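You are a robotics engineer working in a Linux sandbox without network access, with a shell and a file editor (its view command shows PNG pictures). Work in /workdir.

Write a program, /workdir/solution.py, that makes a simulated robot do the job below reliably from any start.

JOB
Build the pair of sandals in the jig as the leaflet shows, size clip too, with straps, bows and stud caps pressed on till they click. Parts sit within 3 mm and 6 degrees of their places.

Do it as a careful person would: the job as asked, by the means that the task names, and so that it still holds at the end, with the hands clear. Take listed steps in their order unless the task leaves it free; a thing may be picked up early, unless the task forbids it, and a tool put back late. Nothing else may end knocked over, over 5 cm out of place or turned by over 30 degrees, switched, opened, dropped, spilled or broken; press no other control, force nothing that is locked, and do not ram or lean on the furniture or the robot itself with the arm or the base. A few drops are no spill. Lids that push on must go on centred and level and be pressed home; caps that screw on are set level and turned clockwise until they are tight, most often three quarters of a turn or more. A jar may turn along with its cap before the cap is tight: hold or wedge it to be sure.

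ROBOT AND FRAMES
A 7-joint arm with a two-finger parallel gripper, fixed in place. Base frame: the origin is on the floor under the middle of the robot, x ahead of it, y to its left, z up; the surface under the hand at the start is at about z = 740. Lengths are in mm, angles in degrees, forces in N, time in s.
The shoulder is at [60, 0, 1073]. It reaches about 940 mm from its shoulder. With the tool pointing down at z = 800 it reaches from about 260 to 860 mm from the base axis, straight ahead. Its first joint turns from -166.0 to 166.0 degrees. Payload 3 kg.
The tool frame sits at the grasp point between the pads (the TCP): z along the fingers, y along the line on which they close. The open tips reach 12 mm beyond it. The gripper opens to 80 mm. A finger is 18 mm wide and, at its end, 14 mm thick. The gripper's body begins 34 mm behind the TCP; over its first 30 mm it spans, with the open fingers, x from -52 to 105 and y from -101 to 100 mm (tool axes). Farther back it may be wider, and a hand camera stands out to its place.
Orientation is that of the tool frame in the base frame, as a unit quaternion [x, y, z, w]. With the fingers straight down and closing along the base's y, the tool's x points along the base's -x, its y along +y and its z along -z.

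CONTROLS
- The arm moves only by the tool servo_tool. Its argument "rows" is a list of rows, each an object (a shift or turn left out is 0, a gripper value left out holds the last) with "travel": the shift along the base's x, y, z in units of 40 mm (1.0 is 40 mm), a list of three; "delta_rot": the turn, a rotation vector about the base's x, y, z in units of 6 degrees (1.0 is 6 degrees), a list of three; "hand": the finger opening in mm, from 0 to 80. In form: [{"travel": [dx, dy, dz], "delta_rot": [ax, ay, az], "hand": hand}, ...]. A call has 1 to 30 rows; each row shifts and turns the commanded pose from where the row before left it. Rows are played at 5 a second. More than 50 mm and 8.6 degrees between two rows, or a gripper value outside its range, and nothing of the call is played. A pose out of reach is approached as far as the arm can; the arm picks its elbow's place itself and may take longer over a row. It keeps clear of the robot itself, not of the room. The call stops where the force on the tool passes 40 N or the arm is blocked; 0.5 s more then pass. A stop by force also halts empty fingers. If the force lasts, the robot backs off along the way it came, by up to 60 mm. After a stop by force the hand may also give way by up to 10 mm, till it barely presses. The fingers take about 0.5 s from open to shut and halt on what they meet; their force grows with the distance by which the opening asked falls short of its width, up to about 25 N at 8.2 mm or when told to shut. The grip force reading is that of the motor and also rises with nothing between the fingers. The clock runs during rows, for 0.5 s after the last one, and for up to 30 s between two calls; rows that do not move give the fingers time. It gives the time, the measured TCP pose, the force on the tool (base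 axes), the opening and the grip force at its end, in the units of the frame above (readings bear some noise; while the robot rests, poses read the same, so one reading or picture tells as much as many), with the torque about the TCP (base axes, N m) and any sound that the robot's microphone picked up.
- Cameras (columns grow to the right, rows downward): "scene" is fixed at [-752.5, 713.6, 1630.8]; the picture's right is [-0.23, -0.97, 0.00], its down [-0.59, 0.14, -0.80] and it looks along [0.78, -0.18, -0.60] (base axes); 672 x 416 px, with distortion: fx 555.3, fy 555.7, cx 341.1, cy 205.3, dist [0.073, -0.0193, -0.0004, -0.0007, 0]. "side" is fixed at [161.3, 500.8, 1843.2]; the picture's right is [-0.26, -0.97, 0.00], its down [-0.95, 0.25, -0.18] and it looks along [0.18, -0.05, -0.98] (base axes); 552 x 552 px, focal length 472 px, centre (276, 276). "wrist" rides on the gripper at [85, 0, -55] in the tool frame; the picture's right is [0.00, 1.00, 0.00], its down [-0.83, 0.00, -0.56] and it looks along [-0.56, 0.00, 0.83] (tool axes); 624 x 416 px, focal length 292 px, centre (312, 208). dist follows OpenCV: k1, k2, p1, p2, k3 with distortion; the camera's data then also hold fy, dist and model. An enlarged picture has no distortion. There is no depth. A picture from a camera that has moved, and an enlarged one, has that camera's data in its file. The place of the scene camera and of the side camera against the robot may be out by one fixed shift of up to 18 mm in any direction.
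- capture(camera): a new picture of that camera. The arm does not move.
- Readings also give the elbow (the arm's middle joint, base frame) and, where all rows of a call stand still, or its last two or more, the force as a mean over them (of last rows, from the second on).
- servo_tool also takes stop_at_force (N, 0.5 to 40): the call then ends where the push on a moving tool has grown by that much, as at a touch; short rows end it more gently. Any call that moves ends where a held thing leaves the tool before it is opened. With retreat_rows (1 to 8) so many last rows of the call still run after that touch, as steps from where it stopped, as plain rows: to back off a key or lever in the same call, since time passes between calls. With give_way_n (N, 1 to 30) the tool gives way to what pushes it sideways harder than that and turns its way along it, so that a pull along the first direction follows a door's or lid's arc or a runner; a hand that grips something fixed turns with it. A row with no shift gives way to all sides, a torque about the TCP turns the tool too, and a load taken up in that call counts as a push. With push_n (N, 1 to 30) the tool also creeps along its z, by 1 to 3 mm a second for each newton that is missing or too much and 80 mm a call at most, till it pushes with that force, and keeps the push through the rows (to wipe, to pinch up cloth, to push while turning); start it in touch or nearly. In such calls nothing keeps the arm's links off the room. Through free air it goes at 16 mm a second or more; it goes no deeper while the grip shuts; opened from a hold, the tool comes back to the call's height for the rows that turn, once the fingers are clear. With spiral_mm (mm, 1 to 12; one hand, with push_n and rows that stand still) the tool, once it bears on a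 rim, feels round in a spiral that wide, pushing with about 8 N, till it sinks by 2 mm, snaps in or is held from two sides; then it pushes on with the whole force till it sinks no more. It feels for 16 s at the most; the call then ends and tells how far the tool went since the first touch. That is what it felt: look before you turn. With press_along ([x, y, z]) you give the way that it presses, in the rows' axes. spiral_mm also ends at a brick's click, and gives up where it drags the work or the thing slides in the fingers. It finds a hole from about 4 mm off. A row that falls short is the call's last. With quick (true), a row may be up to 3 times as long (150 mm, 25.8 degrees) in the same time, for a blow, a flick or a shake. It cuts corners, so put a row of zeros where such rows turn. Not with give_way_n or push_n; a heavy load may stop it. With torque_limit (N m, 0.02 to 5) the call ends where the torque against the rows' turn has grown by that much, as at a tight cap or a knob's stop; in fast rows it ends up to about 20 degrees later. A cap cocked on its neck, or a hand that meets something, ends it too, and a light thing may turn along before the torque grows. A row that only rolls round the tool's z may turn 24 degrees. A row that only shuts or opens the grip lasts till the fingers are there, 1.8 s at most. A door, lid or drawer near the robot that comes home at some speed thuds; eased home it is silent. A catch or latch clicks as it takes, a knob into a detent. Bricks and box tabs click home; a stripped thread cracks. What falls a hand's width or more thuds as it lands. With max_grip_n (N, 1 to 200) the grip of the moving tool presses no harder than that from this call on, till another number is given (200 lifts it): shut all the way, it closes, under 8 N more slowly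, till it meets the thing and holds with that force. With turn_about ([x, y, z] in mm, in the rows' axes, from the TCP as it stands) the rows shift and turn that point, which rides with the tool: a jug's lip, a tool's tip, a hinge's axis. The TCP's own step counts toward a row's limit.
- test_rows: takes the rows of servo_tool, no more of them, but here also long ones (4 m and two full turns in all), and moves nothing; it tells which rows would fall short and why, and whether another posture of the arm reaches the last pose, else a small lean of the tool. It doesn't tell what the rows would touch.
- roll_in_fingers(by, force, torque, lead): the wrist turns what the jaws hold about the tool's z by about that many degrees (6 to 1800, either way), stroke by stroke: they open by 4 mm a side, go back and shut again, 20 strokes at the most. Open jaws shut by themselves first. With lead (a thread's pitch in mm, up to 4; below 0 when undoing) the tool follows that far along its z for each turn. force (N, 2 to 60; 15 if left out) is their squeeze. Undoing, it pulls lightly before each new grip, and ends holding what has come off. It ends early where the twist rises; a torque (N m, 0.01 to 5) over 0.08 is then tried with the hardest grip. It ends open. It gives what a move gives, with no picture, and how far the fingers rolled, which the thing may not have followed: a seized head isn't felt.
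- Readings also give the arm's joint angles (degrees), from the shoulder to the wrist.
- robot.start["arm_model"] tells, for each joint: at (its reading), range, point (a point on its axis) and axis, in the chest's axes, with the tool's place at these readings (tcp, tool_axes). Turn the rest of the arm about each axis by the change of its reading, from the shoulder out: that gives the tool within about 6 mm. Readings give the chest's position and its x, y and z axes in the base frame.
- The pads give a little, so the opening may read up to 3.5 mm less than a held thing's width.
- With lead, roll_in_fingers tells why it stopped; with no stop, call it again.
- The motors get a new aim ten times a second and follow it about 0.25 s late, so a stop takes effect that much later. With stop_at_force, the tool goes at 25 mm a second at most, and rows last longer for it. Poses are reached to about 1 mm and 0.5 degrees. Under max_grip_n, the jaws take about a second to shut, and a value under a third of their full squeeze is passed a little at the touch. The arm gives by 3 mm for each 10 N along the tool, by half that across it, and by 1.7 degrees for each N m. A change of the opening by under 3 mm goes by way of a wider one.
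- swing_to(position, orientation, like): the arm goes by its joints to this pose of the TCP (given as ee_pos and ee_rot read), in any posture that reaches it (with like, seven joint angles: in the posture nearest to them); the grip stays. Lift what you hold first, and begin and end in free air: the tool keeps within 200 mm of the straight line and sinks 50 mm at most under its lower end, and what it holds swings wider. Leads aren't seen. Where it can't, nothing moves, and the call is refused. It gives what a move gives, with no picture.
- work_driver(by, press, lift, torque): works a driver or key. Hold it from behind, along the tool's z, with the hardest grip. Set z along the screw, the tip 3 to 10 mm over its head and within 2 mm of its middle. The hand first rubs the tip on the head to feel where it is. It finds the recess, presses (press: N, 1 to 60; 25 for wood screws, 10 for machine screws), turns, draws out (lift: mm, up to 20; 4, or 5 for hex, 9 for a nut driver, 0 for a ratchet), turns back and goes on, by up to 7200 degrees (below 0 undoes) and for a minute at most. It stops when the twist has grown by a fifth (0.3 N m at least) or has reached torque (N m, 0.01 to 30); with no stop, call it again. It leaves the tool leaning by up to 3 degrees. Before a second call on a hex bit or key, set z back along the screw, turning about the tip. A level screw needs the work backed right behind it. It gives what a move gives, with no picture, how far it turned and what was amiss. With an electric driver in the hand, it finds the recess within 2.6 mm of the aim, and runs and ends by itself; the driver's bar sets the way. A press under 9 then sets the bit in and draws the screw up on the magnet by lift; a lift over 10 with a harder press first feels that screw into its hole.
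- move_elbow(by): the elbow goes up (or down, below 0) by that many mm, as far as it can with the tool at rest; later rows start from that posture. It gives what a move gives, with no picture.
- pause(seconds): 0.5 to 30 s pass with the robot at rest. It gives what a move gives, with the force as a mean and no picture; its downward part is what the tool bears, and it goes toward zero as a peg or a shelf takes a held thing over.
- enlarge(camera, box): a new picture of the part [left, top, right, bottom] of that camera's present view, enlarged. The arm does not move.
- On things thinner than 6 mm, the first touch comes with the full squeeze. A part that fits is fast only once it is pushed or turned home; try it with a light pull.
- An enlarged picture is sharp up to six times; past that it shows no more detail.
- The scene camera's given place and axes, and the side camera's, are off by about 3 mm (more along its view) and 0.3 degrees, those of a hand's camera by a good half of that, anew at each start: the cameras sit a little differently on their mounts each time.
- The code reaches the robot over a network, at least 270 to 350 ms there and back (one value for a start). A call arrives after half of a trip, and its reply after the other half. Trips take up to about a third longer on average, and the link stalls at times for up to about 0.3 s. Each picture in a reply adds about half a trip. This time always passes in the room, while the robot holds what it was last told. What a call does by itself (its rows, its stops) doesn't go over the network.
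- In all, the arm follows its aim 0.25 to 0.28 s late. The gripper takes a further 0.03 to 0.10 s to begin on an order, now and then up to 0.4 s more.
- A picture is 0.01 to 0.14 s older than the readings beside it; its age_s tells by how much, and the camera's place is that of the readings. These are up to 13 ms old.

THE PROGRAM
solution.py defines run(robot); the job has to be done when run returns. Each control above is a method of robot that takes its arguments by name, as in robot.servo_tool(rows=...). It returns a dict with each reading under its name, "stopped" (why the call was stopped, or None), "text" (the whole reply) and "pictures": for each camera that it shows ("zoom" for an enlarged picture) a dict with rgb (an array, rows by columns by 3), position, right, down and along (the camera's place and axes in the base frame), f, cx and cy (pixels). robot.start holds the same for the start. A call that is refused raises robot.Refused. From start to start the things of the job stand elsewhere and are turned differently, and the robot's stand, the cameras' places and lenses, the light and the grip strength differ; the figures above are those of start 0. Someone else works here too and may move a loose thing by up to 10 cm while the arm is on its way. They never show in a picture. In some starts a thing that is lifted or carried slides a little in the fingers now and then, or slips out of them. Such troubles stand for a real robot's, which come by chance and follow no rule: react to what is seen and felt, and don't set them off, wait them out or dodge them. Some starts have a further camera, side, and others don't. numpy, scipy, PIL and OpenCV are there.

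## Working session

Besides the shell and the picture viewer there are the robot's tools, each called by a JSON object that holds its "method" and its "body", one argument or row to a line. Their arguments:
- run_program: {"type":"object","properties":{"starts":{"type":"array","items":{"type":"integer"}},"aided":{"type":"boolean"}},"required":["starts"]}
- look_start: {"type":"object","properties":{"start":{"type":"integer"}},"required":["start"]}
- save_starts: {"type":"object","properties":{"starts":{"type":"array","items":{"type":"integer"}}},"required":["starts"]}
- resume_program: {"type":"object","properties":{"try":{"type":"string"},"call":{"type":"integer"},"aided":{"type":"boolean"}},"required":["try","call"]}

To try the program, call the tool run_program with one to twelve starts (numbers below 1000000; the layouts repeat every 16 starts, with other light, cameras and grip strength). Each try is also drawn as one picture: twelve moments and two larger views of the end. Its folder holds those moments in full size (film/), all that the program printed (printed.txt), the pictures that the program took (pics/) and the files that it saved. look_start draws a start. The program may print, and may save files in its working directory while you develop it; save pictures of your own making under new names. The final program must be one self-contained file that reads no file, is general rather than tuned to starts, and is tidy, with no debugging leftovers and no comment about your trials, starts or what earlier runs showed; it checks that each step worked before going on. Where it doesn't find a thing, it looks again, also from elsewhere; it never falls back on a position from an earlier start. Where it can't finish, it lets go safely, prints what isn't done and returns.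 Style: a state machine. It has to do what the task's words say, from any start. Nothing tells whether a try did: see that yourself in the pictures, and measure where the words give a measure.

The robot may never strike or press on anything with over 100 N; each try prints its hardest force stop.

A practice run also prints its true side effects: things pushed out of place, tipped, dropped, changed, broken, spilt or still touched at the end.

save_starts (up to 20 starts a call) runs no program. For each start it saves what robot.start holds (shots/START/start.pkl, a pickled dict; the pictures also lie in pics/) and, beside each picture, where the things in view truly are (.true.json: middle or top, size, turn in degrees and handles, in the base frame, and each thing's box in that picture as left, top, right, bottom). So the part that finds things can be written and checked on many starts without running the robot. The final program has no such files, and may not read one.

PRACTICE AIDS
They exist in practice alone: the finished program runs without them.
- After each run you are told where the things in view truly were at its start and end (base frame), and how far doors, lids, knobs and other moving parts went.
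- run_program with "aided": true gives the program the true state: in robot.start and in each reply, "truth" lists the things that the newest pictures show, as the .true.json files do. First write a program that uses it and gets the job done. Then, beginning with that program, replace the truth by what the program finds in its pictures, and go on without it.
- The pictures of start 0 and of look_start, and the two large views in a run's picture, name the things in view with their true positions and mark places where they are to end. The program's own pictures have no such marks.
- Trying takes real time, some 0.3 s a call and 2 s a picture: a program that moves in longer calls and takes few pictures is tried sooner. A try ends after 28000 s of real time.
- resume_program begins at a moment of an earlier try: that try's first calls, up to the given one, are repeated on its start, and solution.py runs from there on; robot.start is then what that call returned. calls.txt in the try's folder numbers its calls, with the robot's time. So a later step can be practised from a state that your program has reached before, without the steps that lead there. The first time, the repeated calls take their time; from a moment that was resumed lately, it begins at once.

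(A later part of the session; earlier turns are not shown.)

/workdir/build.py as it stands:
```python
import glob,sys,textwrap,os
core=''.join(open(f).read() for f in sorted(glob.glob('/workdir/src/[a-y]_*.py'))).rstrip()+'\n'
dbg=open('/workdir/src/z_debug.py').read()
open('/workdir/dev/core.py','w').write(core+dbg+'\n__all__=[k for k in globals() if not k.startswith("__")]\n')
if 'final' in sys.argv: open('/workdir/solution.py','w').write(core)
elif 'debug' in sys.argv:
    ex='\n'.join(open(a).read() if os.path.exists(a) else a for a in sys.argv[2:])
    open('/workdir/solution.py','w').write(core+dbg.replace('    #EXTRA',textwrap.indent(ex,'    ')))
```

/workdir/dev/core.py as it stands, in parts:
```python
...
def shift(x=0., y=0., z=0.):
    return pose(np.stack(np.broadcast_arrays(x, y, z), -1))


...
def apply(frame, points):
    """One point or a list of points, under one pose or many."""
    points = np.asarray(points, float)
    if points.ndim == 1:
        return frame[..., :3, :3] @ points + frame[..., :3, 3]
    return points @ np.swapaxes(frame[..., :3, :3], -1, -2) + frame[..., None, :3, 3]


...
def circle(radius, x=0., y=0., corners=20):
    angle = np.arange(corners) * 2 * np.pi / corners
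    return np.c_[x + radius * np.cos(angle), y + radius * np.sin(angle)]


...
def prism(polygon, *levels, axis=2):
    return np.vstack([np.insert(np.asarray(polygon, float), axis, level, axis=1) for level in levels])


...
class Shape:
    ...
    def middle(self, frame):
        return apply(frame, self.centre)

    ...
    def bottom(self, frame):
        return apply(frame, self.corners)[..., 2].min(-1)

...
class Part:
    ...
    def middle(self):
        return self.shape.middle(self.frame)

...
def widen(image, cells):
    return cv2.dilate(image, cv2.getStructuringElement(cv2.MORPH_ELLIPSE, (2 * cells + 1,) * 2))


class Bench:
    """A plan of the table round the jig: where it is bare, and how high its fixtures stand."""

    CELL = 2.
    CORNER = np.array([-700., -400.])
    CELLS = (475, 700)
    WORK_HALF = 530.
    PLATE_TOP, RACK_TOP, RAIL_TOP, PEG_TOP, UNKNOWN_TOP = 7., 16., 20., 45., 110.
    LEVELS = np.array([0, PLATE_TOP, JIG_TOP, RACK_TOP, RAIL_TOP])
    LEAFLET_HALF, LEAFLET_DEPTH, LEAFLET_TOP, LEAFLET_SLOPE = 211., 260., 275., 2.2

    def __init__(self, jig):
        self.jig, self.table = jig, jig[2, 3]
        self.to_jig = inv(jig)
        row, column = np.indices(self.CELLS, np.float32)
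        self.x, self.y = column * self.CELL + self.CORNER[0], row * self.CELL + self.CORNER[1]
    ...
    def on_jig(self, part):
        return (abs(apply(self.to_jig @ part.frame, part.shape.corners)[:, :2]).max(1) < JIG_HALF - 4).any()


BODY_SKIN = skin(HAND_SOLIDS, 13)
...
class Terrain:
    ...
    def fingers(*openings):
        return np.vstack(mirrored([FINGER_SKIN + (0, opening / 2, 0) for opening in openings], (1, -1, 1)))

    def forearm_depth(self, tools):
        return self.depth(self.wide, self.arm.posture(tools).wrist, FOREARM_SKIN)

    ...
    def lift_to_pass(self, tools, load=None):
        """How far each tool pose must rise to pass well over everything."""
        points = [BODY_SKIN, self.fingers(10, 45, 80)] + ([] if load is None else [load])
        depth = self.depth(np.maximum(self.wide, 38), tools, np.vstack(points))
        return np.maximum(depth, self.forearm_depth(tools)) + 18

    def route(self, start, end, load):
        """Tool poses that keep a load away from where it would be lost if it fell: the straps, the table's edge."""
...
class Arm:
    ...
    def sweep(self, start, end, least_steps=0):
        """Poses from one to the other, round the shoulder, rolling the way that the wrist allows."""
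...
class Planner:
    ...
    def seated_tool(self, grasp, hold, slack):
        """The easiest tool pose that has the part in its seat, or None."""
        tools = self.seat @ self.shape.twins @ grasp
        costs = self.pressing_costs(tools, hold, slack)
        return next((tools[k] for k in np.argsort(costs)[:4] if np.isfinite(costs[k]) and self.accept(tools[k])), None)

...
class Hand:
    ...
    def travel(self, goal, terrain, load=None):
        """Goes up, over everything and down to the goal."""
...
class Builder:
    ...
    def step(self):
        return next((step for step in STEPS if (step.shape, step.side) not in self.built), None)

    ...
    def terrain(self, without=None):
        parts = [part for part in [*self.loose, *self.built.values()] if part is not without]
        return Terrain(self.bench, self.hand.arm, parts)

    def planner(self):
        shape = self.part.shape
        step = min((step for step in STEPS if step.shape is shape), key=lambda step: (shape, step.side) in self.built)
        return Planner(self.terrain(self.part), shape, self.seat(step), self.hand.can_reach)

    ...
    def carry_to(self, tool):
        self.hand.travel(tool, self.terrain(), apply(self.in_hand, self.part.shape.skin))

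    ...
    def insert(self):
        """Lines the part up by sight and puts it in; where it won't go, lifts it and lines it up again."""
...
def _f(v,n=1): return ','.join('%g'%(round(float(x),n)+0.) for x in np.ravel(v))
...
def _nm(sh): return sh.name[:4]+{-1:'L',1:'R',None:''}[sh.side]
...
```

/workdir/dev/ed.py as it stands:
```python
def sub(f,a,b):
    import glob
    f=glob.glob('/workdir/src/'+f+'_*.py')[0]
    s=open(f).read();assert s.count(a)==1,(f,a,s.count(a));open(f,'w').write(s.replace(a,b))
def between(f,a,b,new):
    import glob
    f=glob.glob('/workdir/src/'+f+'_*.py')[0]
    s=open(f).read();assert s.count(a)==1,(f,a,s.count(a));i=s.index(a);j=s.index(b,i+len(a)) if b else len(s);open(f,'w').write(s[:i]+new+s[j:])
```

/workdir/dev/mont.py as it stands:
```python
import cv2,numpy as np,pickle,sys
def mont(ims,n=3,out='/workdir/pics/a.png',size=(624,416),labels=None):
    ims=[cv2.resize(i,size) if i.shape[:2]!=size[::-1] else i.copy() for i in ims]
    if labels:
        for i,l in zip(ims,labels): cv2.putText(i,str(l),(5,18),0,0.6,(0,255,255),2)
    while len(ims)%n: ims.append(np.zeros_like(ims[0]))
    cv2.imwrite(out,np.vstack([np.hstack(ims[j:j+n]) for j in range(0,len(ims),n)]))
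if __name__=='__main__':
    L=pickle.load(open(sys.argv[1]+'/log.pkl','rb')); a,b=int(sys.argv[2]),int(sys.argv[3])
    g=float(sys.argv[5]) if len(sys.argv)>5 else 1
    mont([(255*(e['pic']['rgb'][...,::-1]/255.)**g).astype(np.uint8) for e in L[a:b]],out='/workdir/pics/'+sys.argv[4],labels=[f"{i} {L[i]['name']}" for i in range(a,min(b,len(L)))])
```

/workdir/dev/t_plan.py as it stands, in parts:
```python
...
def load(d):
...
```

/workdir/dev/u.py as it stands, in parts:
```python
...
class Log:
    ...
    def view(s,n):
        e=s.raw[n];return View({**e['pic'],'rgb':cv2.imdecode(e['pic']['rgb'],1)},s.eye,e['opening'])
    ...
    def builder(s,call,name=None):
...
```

View /workdir/pics/a.png

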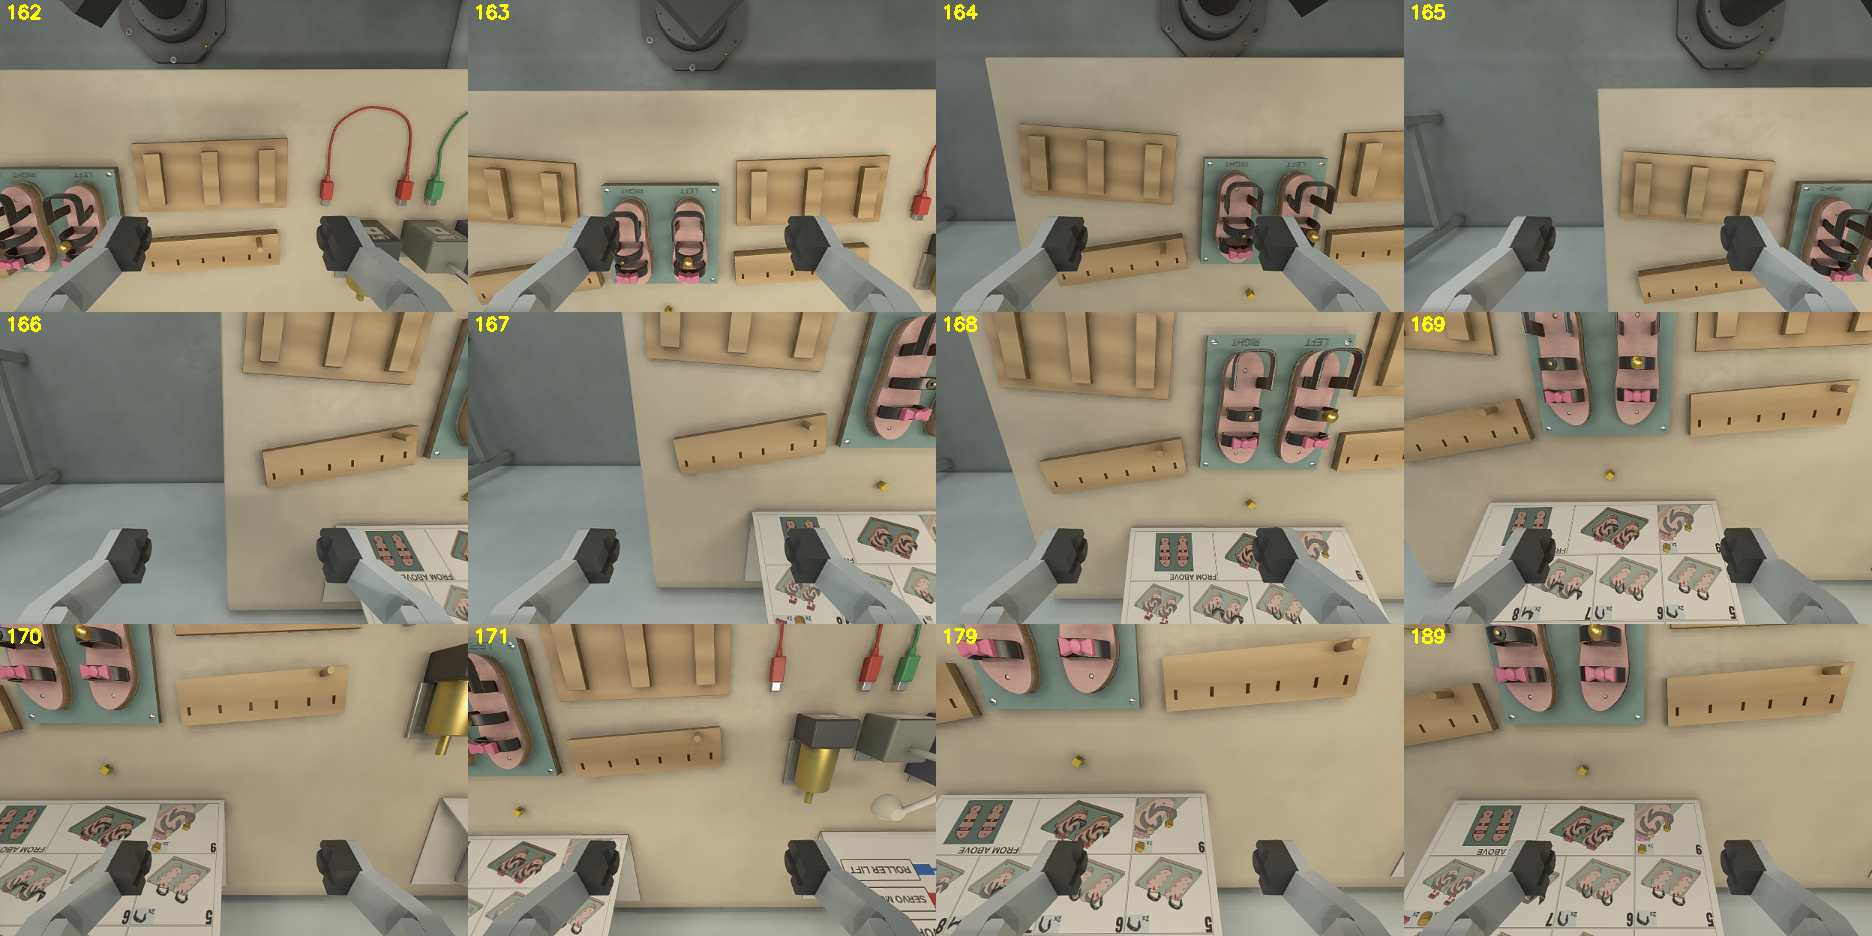

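```bash
cd /workdir/dev && python3 - <<'E'
from u import *
L=Log('044_start77')
ims=[cv2.resize(L.view(n).rgb[0:110,170:335,::-1],None,fx=3,fy=3,interpolation=cv2.INTER_CUBIC) for n in (10,162)]
cv2.imwrite('../pics/a.png',np.hstack(ims))
E
cat drop.py; cd ../runs; for d in 0[23]* 044*; do [ -f $d/out.txt ] && ! grep -q DROP_ $d/solution.py && awk -v d=$d '/LOCATE/{w=$4" "$5} /slipped/{print d,w,$0}' $d/out.txt; done | cut -c1-80 | head -30
```

```text
_rng=np.random.default_rng(int(abs(robot.start['ee_pos'][0])*10+abs(robot.start['ee_pos'][1])*1000+robot.start['pictures']['wrist']['rgb'].sum()%1000))
_todo={int(k) for k in _rng.choice(DROP_STEPS,DROP_N,replace=False)}; say('DROPS',sorted(_todo))
_armed=[False]; _play=Hand.play; _carry=Builder.carry_to
def carry_to(s,tool):
    k=STEPS.index(s.step) if 0 else [i for i,t in enumerate(STEPS) if t is s.step][0]
    _armed[0]=k in _todo and s.part.shape is s.step.shape and k+1
    try: return _carry(s,tool)
    finally: _armed[0]=False
def play(s,rows,**o):
    if _armed[0] and len(rows)>3 and not o:
        _todo.discard(_armed[0]-1); _armed[0]=False; k=int(_rng.integers(0,len(rows)))
        rows=[dict(r) for r in (rows+[s.STILL]*3)[:k+2]]; rows[k]['hand']=float(s.opening+9); say('!! DROP at row',k)
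        w,s.held_width=s.held_width,None; _play(s,rows); s.held_width=w
        return _play(s,[{'hand':0},s.STILL,s.STILL])
    return _play(s,rows,**o)
Hand.play=play; Builder.carry_to=carry_to
020_start29 right outsole !! carry: the part slipped from the fingers
032_start57 left footbed !! pick: the part slipped from the fingers
032_start57 left heel !! lay_down: the part slipped from the fingers
032_start59 right footbed !! carry: the part slipped from the fingers
032_start59 right toe !! carry: the part slipped from the fingers
044_start77 right stud !! carry: the part slipped from the fingers
044_start79 left outsole !! carry: the part slipped from the fingers
044_start87 left stud !! carry: the part slipped from the fingers
```

View /workdir/pics/a.png

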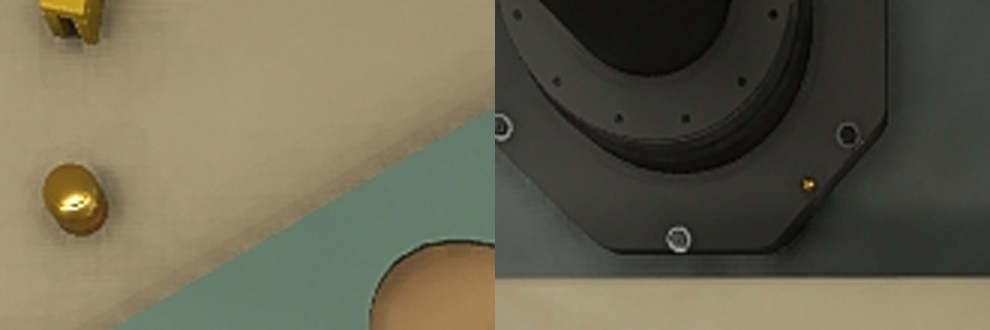

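```bash
cd /workdir/dev && grep -m1 SURVEY ../runs/044_start77/out.txt; python3 - <<'E'
from u import *
L=Log('044_start77'); n0=[e for e in L.states if e['name']=='SURVEY'][0]['view']
ims=[cv2.resize(L.view(n).rgb[0:110,170:335,::-1],None,fx=2,fy=2,interpolation=cv2.INTER_CUBIC) for n in (n0,162)]
cv2.imwrite('../pics/a.png',np.hstack(ims))
E
```

```text
[c24 v11] SURVEY
```

View /workdir/pics/a.png

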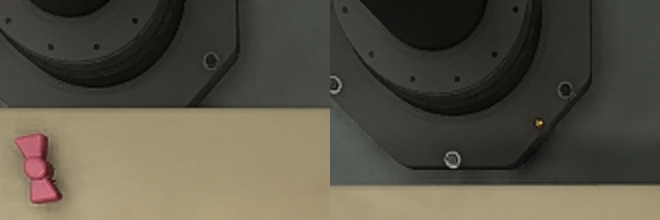

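```bash
cd /workdir && cp -r src src_044 && python3 - <<'E'
import sys; sys.path.insert(0,'/workdir/dev')
from ed import *
between('c',"    def lift_to_pass(self, tools, load=None):","    def route(",'''    def lift_to_pass(self, tools):
        """How far each tool pose must rise to pass well over everything."""
        depth = self.depth(np.maximum(self.wide, 38), tools, np.vstack([BODY_SKIN, self.fingers(10, 45, 80)]))
        return np.maximum(depth, self.forearm_depth(tools)) + 18

    def lift_to_carry(self, tools, load, opening):
        """The same with a load. Lest it fall far, it goes just over the tallest loose part, wherever that may be."""
        bench = self.bench
        tallest = max([bench.RAIL_TOP] + [np.ptp(np.vstack(part.solids)[:, 2])
                                          for part in self.parts if not bench.on_jig(part)])
        depth = self.depth(np.maximum(self.wide, min(tallest, 45)), tools, np.vstack([load, self.fingers(opening)]))
        return np.maximum.reduce([depth - 7, self.depth(self.wide, tools, BODY_SKIN), self.forearm_depth(tools)]) + 18

''')
between('d',"    def travel(self, goal, terrain, load=None):","        path[:, 2, 3] = np.minimum(",'''    def travel(self, goal, terrain, load=None):
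        """Goes up, over everything and down to the goal."""
        if load is None:
            path = self.arm.sweep(self.frame, goal)
            floor = path[:, 2, 3] + terrain.lift_to_pass(path)
        else:
            path = terrain.route(self.frame, goal, load)
            floor = path[:, 2, 3] + terrain.lift_to_carry(path, load, self.opening)
        line = np.linspace(max(path[0, 2, 3], floor[0]), max(path[-1, 2, 3], floor[-1]), len(path))
        line[1:-1] *= load is None
        heights = np.maximum(line, ndimage.maximum_filter1d(floor, 3))
''')
E
python3 build.py && cd dev && cat > t_low.py <<'E'
from u import *
import matplotlib
E
cat > t_low.py <<'E'
from u import *
for run in sys.argv[1:]:
    L=Log(run); ims=[]
    for e in [e for e in L.states if e['name']=='CARRY']:
        b=L.builder(e['call'],'CARRY'); h=b.hand; P=[]
        tool=b.planner().seated_tool(inv(b.in_hand),b.hold,1.5)
        if tool is None: continue
        def follow(c,step=38,guard=None):
            if not guard: P.extend(c); h.frame=c[-1]
            return False
        h.follow=follow; h.raise_elbow=lambda:None
        b.carry_to(shift(z=b.step.depth+12)@tool)
        F=np.array(P)@b.in_hand; m=apply(b.bench.to_jig,b.part.shape.middle(F)); z=b.part.shape.bottom(F)-b.bench.table
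        print(_nm(b.part.shape),_f(m[0,:2],0),'|',_f(z[::2],0), '| via',' '.join(_f(p[:2],0) for p in m[len(m)//3::len(m)//4]) if b.part.shape.small else '')
E
python3 t_low.py 044_start77
```

```text
outsL 181,-77 | 56,56,56,56,56,56,56,56 | via 
outsR -163,-79 | 56,56,56,56,56,56,56,56 | via 
midsL -253,-82 | 56,56,56,56,56,56,56,56 | via 
midsR 271,-84 | 56,56,56,56,56,56,56,56 | via 
footL 360,-90 | 56,56,56,56,56,56,56,56,56,56,56,56,56 | via 
footR -343,-86 | 56,56,56,56,56,56,56,56,56,56,56,56,56 | via 
toe  -251,201 | 57,57,56,56,56,56,56,56,56,56,56,56 | via 
toe  147,-192 | 56,56,56,56,56,56,56,56,56,56,56,56,56 | via 
inst -253,72 | 56,56,56,56,56,72,73,72 | via 
inst 239,108 | 53,53,56,56,56,73,77,73 | via 
heel -90,167 | 55,55,54,54,74,86,87,88 | via 
heel -336,145 | 32,32,32,32,32,32,32,32,32,31,31,31,31,31,47,77,89,89,89 | via 
bow 79,-178 | 41,41,83,84,84,84,80,78,78,78,78,78,78,78,78,78,78,78 | via 100,19 44,115 -103,106
bow -202,-219 | 30,30,31,31,31,31,31,31,31,31,31,31,44,44,44,44,44,68,77,78 | via -145,-12 -79,115 82,115
stud -25,133 | 45,45,45,49,49,49,49,67,84,84,89,89 | via -90,115 -90,77 -62,24
stud -86,-207 | 31,31,47,81,84,84,84,84,84,84,84,84,84,84,84,84,84,84,85,89 | via -102,4 -44,115 98,92
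```

```bash
cd /workdir && python3 - <<'E'
import sys; sys.path.insert(0,'/workdir/dev')
from ed import *
between('c',"    def route(self, start, end, load):","        tracks = [",'''    def route(self, start, end, load):
        """Tool poses that keep a load from where it would be lost if it fell: over tall things, by the table's edge."""
        bench, middle = self.bench, load.mean(0)
        hazard = .1 + ((self.wide + 2 * widen(self.wide, 10)) / 250) ** 2 + bench.brink ** 4
        ring = apply(bench.jig, prism(circle(142, y=-18, corners=16), 0))
        bends = [np.roll(ring, first, 0)[::way][:count] for first in range(16) for way in (1, -1) for count in range(9)]
''')
E
python3 build.py && cd dev && python3 t_low.py 044_start77 044_start87 044_start81 | grep -v "^outs\|^mids\|^foot"
```

```text
toe  -251,201 | 57,57,56,56,56,56,56,56,56,56,56,56 | via 
toe  147,-192 | 56,56,56,56,56,56,56,56,56 | via 
inst -253,72 | 56,56,56,56,56,56,56,56 | via 
inst 239,108 | 53,53,56,56,53,53,53,53,53 | via 
heel -90,167 | 54,54,54,54,53,53,53,52,52,52,53 | via 
heel -336,145 | 32,32,32,32,32,31,31,31,31,52,80,80,80,83,84,84,48 | via 
bow 79,-178 | 41,41,41,78,78,78,78,78,78,78,78,78,78,78,78 | via 137,-30 100,82 -6,112
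bow -202,-219 | 30,30,31,31,31,31,31,31,31,31,31,31,31,46,73,77 | via -160,-66 -111,66 6,113
stud -25,133 | 45,45,46,49,49,83,84,84,84,89,89,89 | via -53,100 -51,59 -49,18
stud -86,-207 | 31,31,46,47,84,84,86,89 | via -52,-145 -12,-88 29,-30
toe  -273,212 | 55,55,55,55,55,55,56,56,56,56 | via 
toe  308,192 | 56,79,116,110,100,59,56,56,56,56 | via 
inst -239,69 | 56,56,56,56,56,56,56,56 | via 
inst 247,82 | 53,53,56,56,53,53,53,53 | via 
heel -345,155 | 53,53,53,53,53,53,52,52,52,52,52,53,53 | via 
heel -252,164 | 31,31,45,47,45,43,42,40,39,38,37,46,46,55,46,46,47,48,48 | via 
bow 1,-154 | 41,41,41,41,59,59,59,59,59,76,78,78 | via -95,-121 -136,-49 -131,33 -48,34
bow -87,-183 | 31,38,44,47,50,50,50,50,50,50,50,50,50,73,86 | via -137,-31 -100,82 7,112
stud 83,-148 | 46,46,46,46,46,46,46,46,51,51,87,89 | via -40,-128 -126,-81 -100,-11
stud -313,-208 | 31,31,31,31,31,31,42,48,49,88,89 | via -243,-130 -184,-65 -117,-14
stud -329,-188 | 31,31,31,31,31,31,31,41,42,42,42,42,42,42,44,82,85,90 | via -204,-40 -101,81 17,79
size -181,138 | 30,30,44,57,57,57,57,81,81,84,84 | via -151,43 -126,-36 -100,-115
toe  -123,168 | 56,56,56,56,56,56 | via 
toe  267,175 | 58,58,58,58,57,57,57,57,57,57,57,57,57,57,57,57,57,57,57,57,57,57 | via 
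inst -257,72 | 56,56,56,56,56,56,56,56 | via 
inst 254,70 | 53,53,56,56,53,53,52,52,52,52 | via 
heel -215,142 | 55,55,54,54,53,53,52,52,52,53 | via 
heel -319,170 | 58,57,83,103,95,88,78,67,66,65,64,63,62,62,62,51,45,46,46,47 | via 
bow -27,-150 | 34,34,34,42,41,41,42,42,71,86,86 | via -114,-98 -141,-18 -99,36
bow 302,-185 | 31,31,31,31,31,44,49,49,82,88,88 | via 232,-111 173,-50 108,2
stud -260,-188 | 30,30,30,30,46,52,52,80,89,90 | via -209,-115 -169,-56 -117,-14 -47,-2
stud -38,-204 | 30,30,34,45,46,46,51,51,51,80,89,90 | via 47,-150 115,-96 137,-17 49,-2
size -180,136 | 35,35,34,34,46,46,46,55,56,56,56,62,62,62,82,83,85 | via -148,34 -122,-48 -88,-109
```

```bash
cd /workdir && python3 - <<'E'
import sys; sys.path.insert(0,'/workdir/dev')
from ed import *
between('c',"    def lift_to_pass(self, tools):","    def route(",'''    def lift_to_pass(self, tools):
        """How far each tool pose must rise to pass well over everything."""
        points = np.vstack([BODY_SKIN, self.fingers(10, 45, 80)])
        depth = self.depth(np.maximum(self.wide, Bench.LOOSE_TOP), tools, points)
        return np.maximum(depth, self.forearm_depth(tools)) + 18

    def lift_to_carry(self, tools, load, opening):
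        """The same with a load. Lest it fall far, it goes just over the tallest loose part, wherever that may be."""
        heights = [np.ptp(np.vstack(part.solids)[:, 2]) for part in self.parts if not self.bench.on_jig(part)]
        surface = np.maximum(self.wide, min(max([Bench.RAIL_TOP, *heights]), Bench.LOOSE_TOP))
        hand = np.maximum(self.depth(self.wide, tools, BODY_SKIN), self.forearm_depth(tools))
        held = self.depth(surface, tools, np.vstack([load, self.fingers(opening)]))
        return np.maximum(hand + 18, held + 10 + .05 * np.ptp(load, axis=0).max())

''')
sub('c',"    PLATE_TOP, RACK_TOP, RAIL_TOP, PEG_TOP, UNKNOWN_TOP = 7., 16., 20., 45., 110.","    PLATE_TOP, RACK_TOP, RAIL_TOP, LOOSE_TOP, PEG_TOP, UNKNOWN_TOP = 7., 16., 20., 38., 45., 110.")
sub('d',"""        line = np.linspace(max(path[0, 2, 3], floor[0]), max(path[-1, 2, 3], floor[-1]), len(path))
        line[1:-1] *= load is None
        heights = np.maximum(line, ndimage.maximum_filter1d(floor, 3))
""","""        heights = ndimage.maximum_filter1d(floor, 3)
        ends = np.maximum(path[:, 2, 3], floor)[[0, -1]]
        heights[[0, -1]] = np.maximum(heights[[0, -1]], ends)
        if load is None:
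            heights = np.maximum(heights, np.linspace(*ends, len(path)))
""")
E
python3 build.py && cd dev && python3 t_low.py 044_start77 | cut -c1-110; cd ..; python3 build.py debug "DROP_STEPS=range(12,17); DROP_N=5" dev/drop.py
```

```text
outsL 181,-77 | 56,56,56,56,56,56,56,56 | via 
outsR -163,-79 | 55,56,56,56,56,56,56,56,56 | via 
midsL -253,-82 | 55,55,55,55,55,55,55,56 | via 
midsR 271,-84 | 56,56,56,56,63,63,56,56 | via 
footL 360,-90 | 56,56,56,56,56,56,63,63,63,56,56,56,56 | via 
footR -343,-86 | 55,55,55,55,55,55,55,55,56,56,56,56,56 | via 
toe  -251,201 | 51,51,51,51,51,51,51,51,51,51,51,51 | via 
toe  147,-192 | 50,50,51,51,51,51,51,51,51 | via 
inst -253,72 | 51,51,51,51,51,51,51,51 | via 
inst 239,108 | 51,51,58,58,52,52,52,52,52 | via 
heel -90,167 | 53,53,52,52,52,51,51,51,51,51,51 | via 
heel -336,145 | 34,34,34,34,34,33,33,33,33,54,82,82,82,85,86,86,49 | via 
bow 79,-178 | 41,41,41,79,78,78,78,78,78,78,78,78,78,78,78 | via 137,-30 100,82 -6,112
bow -202,-219 | 31,31,31,31,31,31,31,31,32,32,32,32,32,47,73,78 | via -160,-66 -111,66 6,113
stud -25,133 | 45,45,46,49,49,83,84,84,84,89,89,89 | via -53,100 -51,59 -49,18
stud -86,-207 | 30,30,46,47,84,84,86,89 | via -52,-145 -12,-88 29,-30
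```

{"method": "run_program", "body": {
  "starts": [88,89,90,91,92,93,94,95,96,97],
  "aided": true
}}

```text
start 88: the program ran to its end; ended at 1774 s after 985 calls; force stops 1, the hardest at 40 N; side effects: none; picture: runs/045_start88/film.png
truly, at the start (base frame, mm): rubber outsole middle [598.0, 181.0, 772.0], turned -53.0 degrees; cork midsole middle [297.0, 488.0, 766.0], turned -45.0 degrees; pink footbed middle [706.0, 38.0, 762.0], turned -53.0 degrees; rubber outsole middle [361.0, 424.0, 772.0], turned -45.0 degrees; cork midsole middle [652.0, 110.0, 766.0], turned -53.0 degrees; pink footbed middle [233.0, 552.0, 762.0], turned -45.0 degrees; size clip middle [186.0, 449.0, 747.0], turned 161.0 degrees; heel strap middle [513.0, 681.0, 748.0], turned -39.0 degrees; instep strap middle [409.0, 610.0, 774.0], turned -46.0 degrees; toe strap middle [678.0, 454.0, 762.0], turned 62.0 degrees; pink bow middle [237.0, 392.0, 745.0], turned -103.0 degrees; gold stud cap middle [422.0, 215.0, 746.0], turned -25.0 degrees; heel strap middle [579.0, 555.0, 748.0], turned -145.0 degrees; instep strap middle [766.0, 227.0, 774.0], turned -47.0 degrees; toe strap middle [781.0, 346.0, 762.0], turned -85.0 degrees; pink bow middle [327.0, 302.0, 745.0], turned -89.0 degrees
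truly, at the end (base frame, mm): rubber outsole middle [510.0, 394.0, 764.0], turned -46.0 degrees; cork midsole middle [511.0, 394.0, 765.0], turned -46.0 degrees; pink footbed middle [511.0, 394.0, 773.0], turned -46.0 degrees; rubber outsole middle [579.0, 326.0, 764.0], turned -45.0 degrees; cork midsole middle [579.0, 326.0, 765.0], turned -45.0 degrees; pink footbed middle [579.0, 326.0, 773.0], turned -45.0 degrees; size clip middle [456.0, 341.0, 810.0], turned 134.0 degrees; heel strap middle [540.0, 287.0, 788.0], turned -45.0 degrees; instep strap middle [509.0, 393.0, 790.0], turned -46.0 degrees; toe strap middle [536.0, 418.0, 784.0], turned 135.0 degrees; pink bow middle [604.0, 351.0, 808.0], turned 134.0 degrees; gold stud cap middle [509.0, 393.0, 821.0], turned -7.0 degrees; heel strap middle [471.0, 355.0, 788.0], turned -46.0 degrees; instep strap middle [578.0, 325.0, 790.0], turned -45.0 degrees; toe strap middle [604.0, 351.0, 784.0], turned -45.0 degrees; pink bow middle [536.0, 418.0, 808.0], turned -46.0 degrees
Both sandals are built.

start 89: the program ran to its end; ended at 1913 s after 956 calls; force stops 0; side effects: none; picture: runs/045_start89/film.png
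truly, at the start (base frame, mm): rubber outsole middle [418.0, 297.0, 772.0], turned -44.0 degrees; cork midsole middle [123.0, 594.0, 766.0], turned -38.0 degrees; pink footbed middle [549.0, 173.0, 762.0], turned -44.0 degrees; rubber outsole middle [194.0, 539.0, 772.0], turned -38.0 degrees; cork midsole middle [483.0, 235.0, 766.0], turned -44.0 degrees; pink footbed middle [52.0, 650.0, 762.0], turned -38.0 degrees; size clip middle [529.0, 509.0, 747.0], turned -172.0 degrees; heel strap middle [117.0, 812.0, 748.0], turned -14.0 degrees; instep strap middle [235.0, 698.0, 774.0], turned -45.0 degrees; toe strap middle [303.0, 770.0, 762.0], turned 169.0 degrees; pink bow middle [240.0, 370.0, 745.0], turned 17.0 degrees; gold stud cap middle [524.0, 562.0, 746.0], turned 51.0 degrees; heel strap middle [690.0, 443.0, 748.0], turned -132.0 degrees; instep strap middle [604.0, 321.0, 774.0], turned -43.0 degrees; toe strap middle [397.0, 150.0, 762.0], turned -91.0 degrees; pink bow middle [300.0, 234.0, 745.0], turned -152.0 degrees
truly, at the end (base frame, mm): rubber outsole middle [334.0, 500.0, 764.0], turned -45.0 degrees; cork midsole middle [334.0, 499.0, 765.0], turned -45.0 degrees; pink footbed middle [334.0, 499.0, 773.0], turned -45.0 degrees; rubber outsole middle [401.0, 433.0, 764.0], turned -45.0 degrees; cork midsole middle [401.0, 434.0, 765.0], turned -45.0 degrees; pink footbed middle [401.0, 434.0, 773.0], turned -45.0 degrees; size clip middle [529.0, 509.0, 747.0], turned -172.0 degrees; heel strap middle [362.0, 395.0, 788.0], turned -45.0 degrees; instep strap middle [333.0, 498.0, 790.0], turned -45.0 degrees; toe strap middle [359.0, 524.0, 784.0], turned -45.0 degrees; pink bow middle [359.0, 524.0, 808.0], turned 134.0 degrees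; gold stud cap middle [414.0, 451.0, 783.0], turned -41.0 degrees; heel strap middle [295.0, 460.0, 788.0], turned -44.0 degrees; instep strap middle [399.0, 432.0, 790.0], turned -45.0 degrees; toe strap middle [425.0, 458.0, 784.0], turned -45.0 degrees; pink bow middle [425.0, 458.0, 808.0], turned 135.0 degrees
Not done: right stud cap, left size clip

start 90: the program ran to its end; ended at 1985 s after 1099 calls; force stops 0; side effects: none; picture: runs/045_start90/film.png
truly, at the start (base frame, mm): rubber outsole middle [416.0, 359.0, 772.0], turned -40.0 degrees; cork midsole middle [102.0, 667.0, 766.0], turned -57.0 degrees; pink footbed middle [553.0, 243.0, 762.0], turned -40.0 degrees; rubber outsole middle [151.0, 591.0, 772.0], turned -57.0 degrees; cork midsole middle [484.0, 301.0, 766.0], turned -40.0 degrees; pink footbed middle [53.0, 742.0, 762.0], turned -57.0 degrees; size clip middle [266.0, 448.0, 747.0], turned -125.0 degrees; heel strap middle [269.0, 794.0, 756.0], turned -30.0 degrees; instep strap middle [235.0, 769.0, 774.0], turned -45.0 degrees; toe strap middle [353.0, 744.0, 762.0], turned 165.0 degrees; pink bow middle [294.0, 409.0, 745.0], turned 51.0 degrees; gold stud cap middle [214.0, 447.0, 746.0], turned 12.0 degrees; heel strap middle [677.0, 497.0, 748.0], turned 16.0 degrees; instep strap middle [619.0, 402.0, 774.0], turned -45.0 degrees; toe strap middle [737.0, 475.0, 762.0], turned -146.0 degrees; pink bow middle [530.0, 579.0, 745.0], turned 44.0 degrees
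truly, at the end (base frame, mm): rubber outsole middle [334.0, 571.0, 764.0], turned -44.0 degrees; cork midsole middle [334.0, 571.0, 765.0], turned -44.0 degrees; pink footbed middle [334.0, 571.0, 773.0], turned -44.0 degrees; rubber outsole middle [403.0, 504.0, 764.0], turned -45.0 degrees; cork midsole middle [403.0, 504.0, 765.0], turned -44.0 degrees; pink footbed middle [403.0, 504.0, 773.0], turned -44.0 degrees; size clip middle [281.0, 516.0, 810.0], turned -44.0 degrees; heel strap middle [295.0, 532.0, 788.0], turned -44.0 degrees; instep strap middle [332.0, 570.0, 790.0], turned -44.0 degrees; toe strap middle [358.0, 596.0, 784.0], turned 136.0 degrees; pink bow middle [428.0, 529.0, 808.0], turned 136.0 degrees; gold stud cap middle [332.0, 570.0, 821.0], turned 13.0 degrees; heel strap middle [365.0, 464.0, 788.0], turned -45.0 degrees; instep strap middle [402.0, 502.0, 790.0], turned -44.0 degrees; toe strap middle [428.0, 529.0, 784.0], turned -45.0 degrees; pink bow middle [358.0, 596.0, 808.0], turned 136.0 degrees
Both sandals are built.

start 91: the program ran to its end; ended at 2533 s after 1398 calls; force stops 0; side effects: none; picture: runs/045_start91/film.png
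truly, at the start (base frame, mm): rubber outsole middle [496.0, 303.0, 772.0], turned -50.0 degrees; cork midsole middle [160.0, 573.0, 766.0], turned -40.0 degrees; pink footbed middle [611.0, 164.0, 762.0], turned -50.0 degrees; rubber outsole middle [228.0, 515.0, 772.0], turned -40.0 degrees; cork midsole middle [553.0, 234.0, 766.0], turned -50.0 degrees; pink footbed middle [91.0, 632.0, 762.0], turned -40.0 degrees; size clip middle [248.0, 434.0, 747.0], turned 34.0 degrees; heel strap middle [418.0, 704.0, 748.0], turned -52.0 degrees; instep strap middle [306.0, 680.0, 774.0], turned -40.0 degrees; toe strap middle [510.0, 595.0, 762.0], turned -113.0 degrees; pink bow middle [381.0, 305.0, 745.0], turned 79.0 degrees; gold stud cap middle [576.0, 522.0, 746.0], turned 119.0 degrees; heel strap middle [754.0, 342.0, 748.0], turned 66.0 degrees; instep strap middle [657.0, 346.0, 774.0], turned -45.0 degrees; toe strap middle [636.0, 472.0, 762.0], turned 90.0 degrees; pink bow middle [328.0, 385.0, 745.0], turned 110.0 degrees
truly, at the end (base frame, mm): rubber outsole middle [405.0, 501.0, 764.0], turned -44.0 degrees; cork midsole middle [405.0, 501.0, 765.0], turned -44.0 degrees; pink footbed middle [405.0, 501.0, 773.0], turned -44.0 degrees; rubber outsole middle [473.0, 432.0, 764.0], turned -46.0 degrees; cork midsole middle [473.0, 432.0, 765.0], turned -46.0 degrees; pink footbed middle [473.0, 432.0, 773.0], turned -46.0 degrees; size clip middle [352.0, 447.0, 810.0], turned 135.0 degrees; heel strap middle [367.0, 462.0, 788.0], turned -44.0 degrees; instep strap middle [404.0, 500.0, 790.0], turned -44.0 degrees; toe strap middle [430.0, 526.0, 784.0], turned -44.0 degrees; pink bow middle [498.0, 456.0, 808.0], turned -47.0 degrees; gold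 stud cap middle [404.0, 500.0, 821.0], turned 119.0 degrees; heel strap middle [433.0, 394.0, 788.0], turned -46.0 degrees; instep strap middle [472.0, 431.0, 790.0], turned -46.0 degrees; toe strap middle [498.0, 456.0, 784.0], turned -46.0 degrees; pink bow middle [430.0, 526.0, 808.0], turned 136.0 degrees
Both sandals are built.

start 92: the program ran to its end; ended at 2176 s after 1278 calls; force stops 0; side effects: none; picture: runs/045_start92/film.png
truly, at the start (base frame, mm): rubber outsole middle [551.0, 220.0, 772.0], turned -41.0 degrees; cork midsole middle [261.0, 533.0, 766.0], turned -43.0 degrees; pink footbed middle [687.0, 102.0, 762.0], turned -41.0 degrees; rubber outsole middle [326.0, 472.0, 772.0], turned -43.0 degrees; cork midsole middle [619.0, 161.0, 766.0], turned -41.0 degrees; pink footbed middle [195.0, 595.0, 762.0], turned -43.0 degrees; size clip middle [435.0, 234.0, 747.0], turned 144.0 degrees; heel strap middle [520.0, 597.0, 748.0], turned -15.0 degrees; instep strap middle [338.0, 656.0, 774.0], turned -46.0 degrees; toe strap middle [402.0, 699.0, 762.0], turned 83.0 degrees; pink bow middle [178.0, 437.0, 745.0], turned -112.0 degrees; gold stud cap middle [245.0, 366.0, 746.0], turned -176.0 degrees; heel strap middle [657.0, 442.0, 748.0], turned 179.0 degrees; instep strap middle [740.0, 264.0, 774.0], turned -46.0 degrees; toe strap middle [760.0, 379.0, 762.0], turned 118.0 degrees; pink bow middle [575.0, 546.0, 745.0], turned 85.0 degrees
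truly, at the end (base frame, mm): rubber outsole middle [476.0, 429.0, 764.0], turned -45.0 degrees; cork midsole middle [476.0, 429.0, 765.0], turned -45.0 degrees; pink footbed middle [476.0, 429.0, 773.0], turned -45.0 degrees; rubber outsole middle [543.0, 361.0, 764.0], turned -45.0 degrees; cork midsole middle [543.0, 360.0, 765.0], turned -45.0 degrees; pink footbed middle [543.0, 360.0, 773.0], turned -45.0 degrees; size clip middle [435.0, 234.0, 747.0], turned 144.0 degrees; heel strap middle [437.0, 390.0, 788.0], turned -45.0 degrees; instep strap middle [475.0, 427.0, 790.0], turned -45.0 degrees; toe strap middle [501.0, 453.0, 784.0], turned 135.0 degrees; pink bow middle [568.0, 385.0, 808.0], turned -46.0 degrees; gold stud cap middle [475.0, 427.0, 821.0], turned 92.0 degrees; heel strap middle [504.0, 321.0, 788.0], turned -45.0 degrees; instep strap middle [542.0, 359.0, 790.0], turned -45.0 degrees; toe strap middle [568.0, 385.0, 784.0], turned 134.0 degrees; pink bow middle [501.0, 453.0, 808.0], turned 133.0 degrees
Not done: right stud cap, left size clip

start 93: the program ran to its end; ended at 2211 s after 1293 calls; force stops 0; side effects: none; picture: runs/045_start93/film.png
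truly, at the start (base frame, mm): rubber outsole middle [512.0, 214.0, 772.0], turned -49.0 degrees; cork midsole middle [202.0, 517.0, 766.0], turned -43.0 degrees; pink footbed middle [630.0, 78.0, 762.0], turned -49.0 degrees; rubber outsole middle [267.0, 455.0, 772.0], turned -43.0 degrees; cork midsole middle [571.0, 146.0, 766.0], turned -49.0 degrees; pink footbed middle [136.0, 578.0, 762.0], turned -43.0 degrees; size clip middle [560.0, 519.0, 747.0], turned 4.0 degrees; heel strap middle [303.0, 737.0, 748.0], turned -44.0 degrees; instep strap middle [311.0, 626.0, 774.0], turned -40.0 degrees; toe strap middle [404.0, 714.0, 762.0], turned 11.0 degrees; pink bow middle [368.0, 214.0, 745.0], turned 41.0 degrees; gold stud cap middle [515.0, 507.0, 746.0], turned -29.0 degrees; heel strap middle [313.0, 372.0, 755.0], turned 169.0 degrees; instep strap middle [684.0, 302.0, 774.0], turned -35.0 degrees; toe strap middle [406.0, 157.0, 762.0], turned 143.0 degrees; pink bow middle [140.0, 384.0, 745.0], turned -125.0 degrees
truly, at the end (base frame, mm): rubber outsole middle [404.0, 429.0, 764.0], turned -45.0 degrees; cork midsole middle [404.0, 429.0, 765.0], turned -45.0 degrees; pink footbed middle [404.0, 429.0, 773.0], turned -45.0 degrees; rubber outsole middle [472.0, 363.0, 764.0], turned -45.0 degrees; cork midsole middle [472.0, 364.0, 765.0], turned -45.0 degrees; pink footbed middle [472.0, 363.0, 773.0], turned -45.0 degrees; size clip middle [350.0, 375.0, 810.0], turned -45.0 degrees; heel strap middle [433.0, 324.0, 788.0], turned -45.0 degrees; instep strap middle [403.0, 427.0, 790.0], turned -45.0 degrees; toe strap middle [429.0, 453.0, 784.0], turned 135.0 degrees; pink bow middle [429.0, 453.0, 808.0], turned 136.0 degrees; gold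 stud cap middle [471.0, 362.0, 821.0], turned 54.0 degrees; heel strap middle [365.0, 389.0, 788.0], turned -45.0 degrees; instep strap middle [471.0, 362.0, 790.0], turned -45.0 degrees; toe strap middle [497.0, 388.0, 784.0], turned 135.0 degrees; pink bow middle [497.0, 388.0, 808.0], turned -45.0 degrees
Both sandals are built.

start 94: the program ran to its end; ended at 2018 s after 1139 calls; force stops 0; side effects: none; picture: runs/045_start94/film.png
truly, at the start (base frame, mm): rubber outsole middle [265.0, 323.0, 772.0], turned -45.0 degrees; cork midsole middle [-29.0, 683.0, 766.0], turned -44.0 degrees; pink footbed middle [392.0, 196.0, 762.0], turned -45.0 degrees; rubber outsole middle [36.0, 621.0, 772.0], turned -44.0 degrees; cork midsole middle [328.0, 260.0, 766.0], turned -45.0 degrees; pink footbed middle [-95.0, 745.0, 762.0], turned -44.0 degrees; size clip middle [354.0, 571.0, 747.0], turned -54.0 degrees; heel strap middle [251.0, 642.0, 755.0], turned -40.0 degrees; instep strap middle [130.0, 810.0, 774.0], turned -27.0 degrees; toe strap middle [64.0, 479.0, 762.0], turned -26.0 degrees; pink bow middle [-26.0, 538.0, 745.0], turned 55.0 degrees; gold stud cap middle [361.0, 661.0, 746.0], turned 111.0 degrees; heel strap middle [585.0, 444.0, 748.0], turned -14.0 degrees; instep strap middle [433.0, 411.0, 774.0], turned -46.0 degrees; toe strap middle [516.0, 275.0, 762.0], turned -123.0 degrees; pink bow middle [391.0, 521.0, 745.0], turned -36.0 degrees
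truly, at the end (base frame, mm): rubber outsole middle [193.0, 571.0, 764.0], turned -45.0 degrees; cork midsole middle [194.0, 571.0, 765.0], turned -45.0 degrees; pink footbed middle [194.0, 571.0, 773.0], turned -45.0 degrees; rubber outsole middle [260.0, 505.0, 764.0], turned -45.0 degrees; cork midsole middle [259.0, 505.0, 765.0], turned -45.0 degrees; pink footbed middle [260.0, 505.0, 773.0], turned -45.0 degrees; size clip middle [140.0, 518.0, 810.0], turned 135.0 degrees; heel strap middle [154.0, 532.0, 788.0], turned -45.0 degrees; instep strap middle [192.0, 570.0, 790.0], turned 135.0 degrees; toe strap middle [218.0, 596.0, 784.0], turned -45.0 degrees; pink bow middle [284.0, 530.0, 808.0], turned -45.0 degrees; gold stud cap middle [258.0, 503.0, 821.0], turned 124.0 degrees; heel strap middle [220.0, 466.0, 788.0], turned -46.0 degrees; instep strap middle [258.0, 503.0, 790.0], turned -45.0 degrees; toe strap middle [284.0, 530.0, 784.0], turned -46.0 degrees; pink bow middle [218.0, 596.0, 808.0], turned -45.0 degrees
Both sandals are built.

start 95: the program ran to its end; ended at 1989 s after 1142 calls; force stops 0; side effects: none; picture: runs/045_start95/film.png
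truly, at the start (base frame, mm): rubber outsole middle [524.0, 241.0, 772.0], turned -41.0 degrees; cork midsole middle [219.0, 544.0, 766.0], turned -36.0 degrees; pink footbed middle [660.0, 123.0, 762.0], turned -41.0 degrees; rubber outsole middle [291.0, 491.0, 772.0], turned -36.0 degrees; cork midsole middle [592.0, 182.0, 766.0], turned -41.0 degrees; pink footbed middle [146.0, 597.0, 762.0], turned -36.0 degrees; size clip middle [354.0, 270.0, 747.0], turned -143.0 degrees; heel strap middle [384.0, 721.0, 748.0], turned 78.0 degrees; instep strap middle [345.0, 648.0, 774.0], turned -44.0 degrees; toe strap middle [304.0, 788.0, 762.0], turned -127.0 degrees; pink bow middle [335.0, 333.0, 745.0], turned -127.0 degrees; gold stud cap middle [130.0, 462.0, 746.0], turned 32.0 degrees; heel strap middle [600.0, 358.0, 756.0], turned 139.0 degrees; instep strap middle [721.0, 331.0, 774.0], turned -27.0 degrees; toe strap middle [605.0, 500.0, 762.0], turned 161.0 degrees; pink bow middle [387.0, 242.0, 745.0], turned -140.0 degrees
truly, at the end (base frame, mm): rubber outsole middle [440.0, 464.0, 764.0], turned -45.0 degrees; cork midsole middle [440.0, 464.0, 765.0], turned -45.0 degrees; pink footbed middle [440.0, 464.0, 773.0], turned -45.0 degrees; rubber outsole middle [507.0, 398.0, 764.0], turned -45.0 degrees; cork midsole middle [507.0, 398.0, 765.0], turned -45.0 degrees; pink footbed middle [508.0, 398.0, 773.0], turned -45.0 degrees; size clip middle [386.0, 411.0, 810.0], turned 135.0 degrees; heel strap middle [401.0, 425.0, 788.0], turned -45.0 degrees; instep strap middle [438.0, 463.0, 790.0], turned -45.0 degrees; toe strap middle [532.0, 423.0, 784.0], turned 136.0 degrees; pink bow middle [465.0, 489.0, 808.0], turned -45.0 degrees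; gold stud cap middle [438.0, 463.0, 821.0], turned 13.0 degrees; heel strap middle [469.0, 359.0, 788.0], turned -45.0 degrees; instep strap middle [506.0, 397.0, 790.0], turned -44.0 degrees; toe strap middle [465.0, 489.0, 784.0], turned 135.0 degrees; pink bow middle [532.0, 423.0, 808.0], turned -44.0 degrees
Both sandals are built.

start 96: the program ran to its end; ended at 1688 s after 992 calls; force stops 0; side effects: none; picture: runs/045_start96/film.png
truly, at the start (base frame, mm): rubber outsole middle [377.0, 278.0, 772.0], turned -51.0 degrees; cork midsole middle [43.0, 601.0, 766.0], turned -44.0 degrees; pink footbed middle [490.0, 138.0, 762.0], turned -51.0 degrees; rubber outsole middle [107.0, 539.0, 772.0], turned -44.0 degrees; cork midsole middle [434.0, 208.0, 766.0], turned -51.0 degrees; pink footbed middle [-23.0, 664.0, 762.0], turned -44.0 degrees; size clip middle [171.0, 356.0, 747.0], turned 12.0 degrees; heel strap middle [341.0, 639.0, 748.0], turned 24.0 degrees; instep strap middle [165.0, 698.0, 774.0], turned -45.0 degrees; toe strap middle [281.0, 817.0, 762.0], turned -109.0 degrees; pink bow middle [-26.0, 514.0, 745.0], turned -176.0 degrees; gold stud cap middle [-103.0, 587.0, 746.0], turned -131.0 degrees; heel strap middle [703.0, 394.0, 748.0], turned -115.0 degrees; instep strap middle [525.0, 337.0, 774.0], turned -45.0 degrees; toe strap middle [533.0, 435.0, 762.0], turned -71.0 degrees; pink bow middle [460.0, 513.0, 745.0], turned -60.0 degrees
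truly, at the end (base frame, mm): rubber outsole middle [264.0, 501.0, 764.0], turned -45.0 degrees; cork midsole middle [264.0, 502.0, 765.0], turned -45.0 degrees; pink footbed middle [264.0, 502.0, 773.0], turned -45.0 degrees; rubber outsole middle [330.0, 433.0, 764.0], turned -44.0 degrees; cork midsole middle [330.0, 434.0, 765.0], turned -44.0 degrees; pink footbed middle [331.0, 433.0, 773.0], turned -44.0 degrees; size clip middle [211.0, 448.0, 810.0], turned 134.0 degrees; heel strap middle [225.0, 463.0, 788.0], turned -45.0 degrees; instep strap middle [263.0, 500.0, 790.0], turned -46.0 degrees; toe strap middle [355.0, 459.0, 784.0], turned -44.0 degrees; pink bow middle [355.0, 459.0, 808.0], turned -43.0 degrees; gold stud cap middle [329.0, 432.0, 821.0], turned -90.0 degrees; heel strap middle [292.0, 394.0, 788.0], turned -44.0 degrees; instep strap middle [329.0, 432.0, 790.0], turned -44.0 degrees; toe strap middle [289.0, 526.0, 784.0], turned -45.0 degrees; pink bow middle [289.0, 526.0, 808.0], turned -45.0 degrees
Both sandals are built.

start 97: the program ran to its end; ended at 2230 s after 1279 calls; force stops 1, the hardest at 40 N; side effects: none; picture: runs/045_start97/film.png
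truly, at the start (base frame, mm): rubber outsole middle [630.0, 85.0, 772.0], turned -41.0 degrees; cork midsole middle [339.0, 379.0, 766.0], turned -39.0 degrees; pink footbed middle [766.0, -33.0, 762.0], turned -41.0 degrees; rubber outsole middle [409.0, 323.0, 772.0], turned -39.0 degrees; cork midsole middle [698.0, 27.0, 766.0], turned -41.0 degrees; pink footbed middle [269.0, 435.0, 762.0], turned -39.0 degrees; size clip middle [658.0, 365.0, 747.0], turned -45.0 degrees; heel strap middle [527.0, 507.0, 748.0], turned -78.0 degrees; instep strap middle [448.0, 486.0, 774.0], turned -45.0 degrees; toe strap middle [611.0, 460.0, 762.0], turned 146.0 degrees; pink bow middle [455.0, 168.0, 745.0], turned -120.0 degrees; gold stud cap middle [262.0, 305.0, 746.0], turned -100.0 degrees; heel strap middle [728.0, 258.0, 750.0], turned -172.0 degrees; instep strap middle [808.0, 125.0, 774.0], turned -45.0 degrees; toe strap middle [893.0, 190.0, 762.0], turned 23.0 degrees; pink bow middle [663.0, -90.0, 745.0], turned 107.0 degrees
truly, at the end (base frame, mm): rubber outsole middle [546.0, 287.0, 764.0], turned -45.0 degrees; cork midsole middle [547.0, 288.0, 765.0], turned -45.0 degrees; pink footbed middle [547.0, 288.0, 773.0], turned -45.0 degrees; rubber outsole middle [614.0, 221.0, 764.0], turned -45.0 degrees; cork midsole middle [614.0, 221.0, 765.0], turned -45.0 degrees; pink footbed middle [614.0, 221.0, 773.0], turned -45.0 degrees; size clip middle [493.0, 234.0, 810.0], turned 135.0 degrees; heel strap middle [508.0, 249.0, 788.0], turned -45.0 degrees; instep strap middle [545.0, 286.0, 790.0], turned -45.0 degrees; toe strap middle [571.0, 312.0, 784.0], turned 135.0 degrees; pink bow middle [571.0, 312.0, 808.0], turned 135.0 degrees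; gold stud cap middle [545.0, 286.0, 821.0], turned -132.0 degrees; heel strap middle [575.0, 182.0, 788.0], turned -44.0 degrees; instep strap middle [613.0, 219.0, 790.0], turned -45.0 degrees; toe strap middle [639.0, 246.0, 784.0], turned 135.0 degrees; pink bow middle [639.0, 246.0, 808.0], turned -45.0 degrees
Both sandals are built.
```

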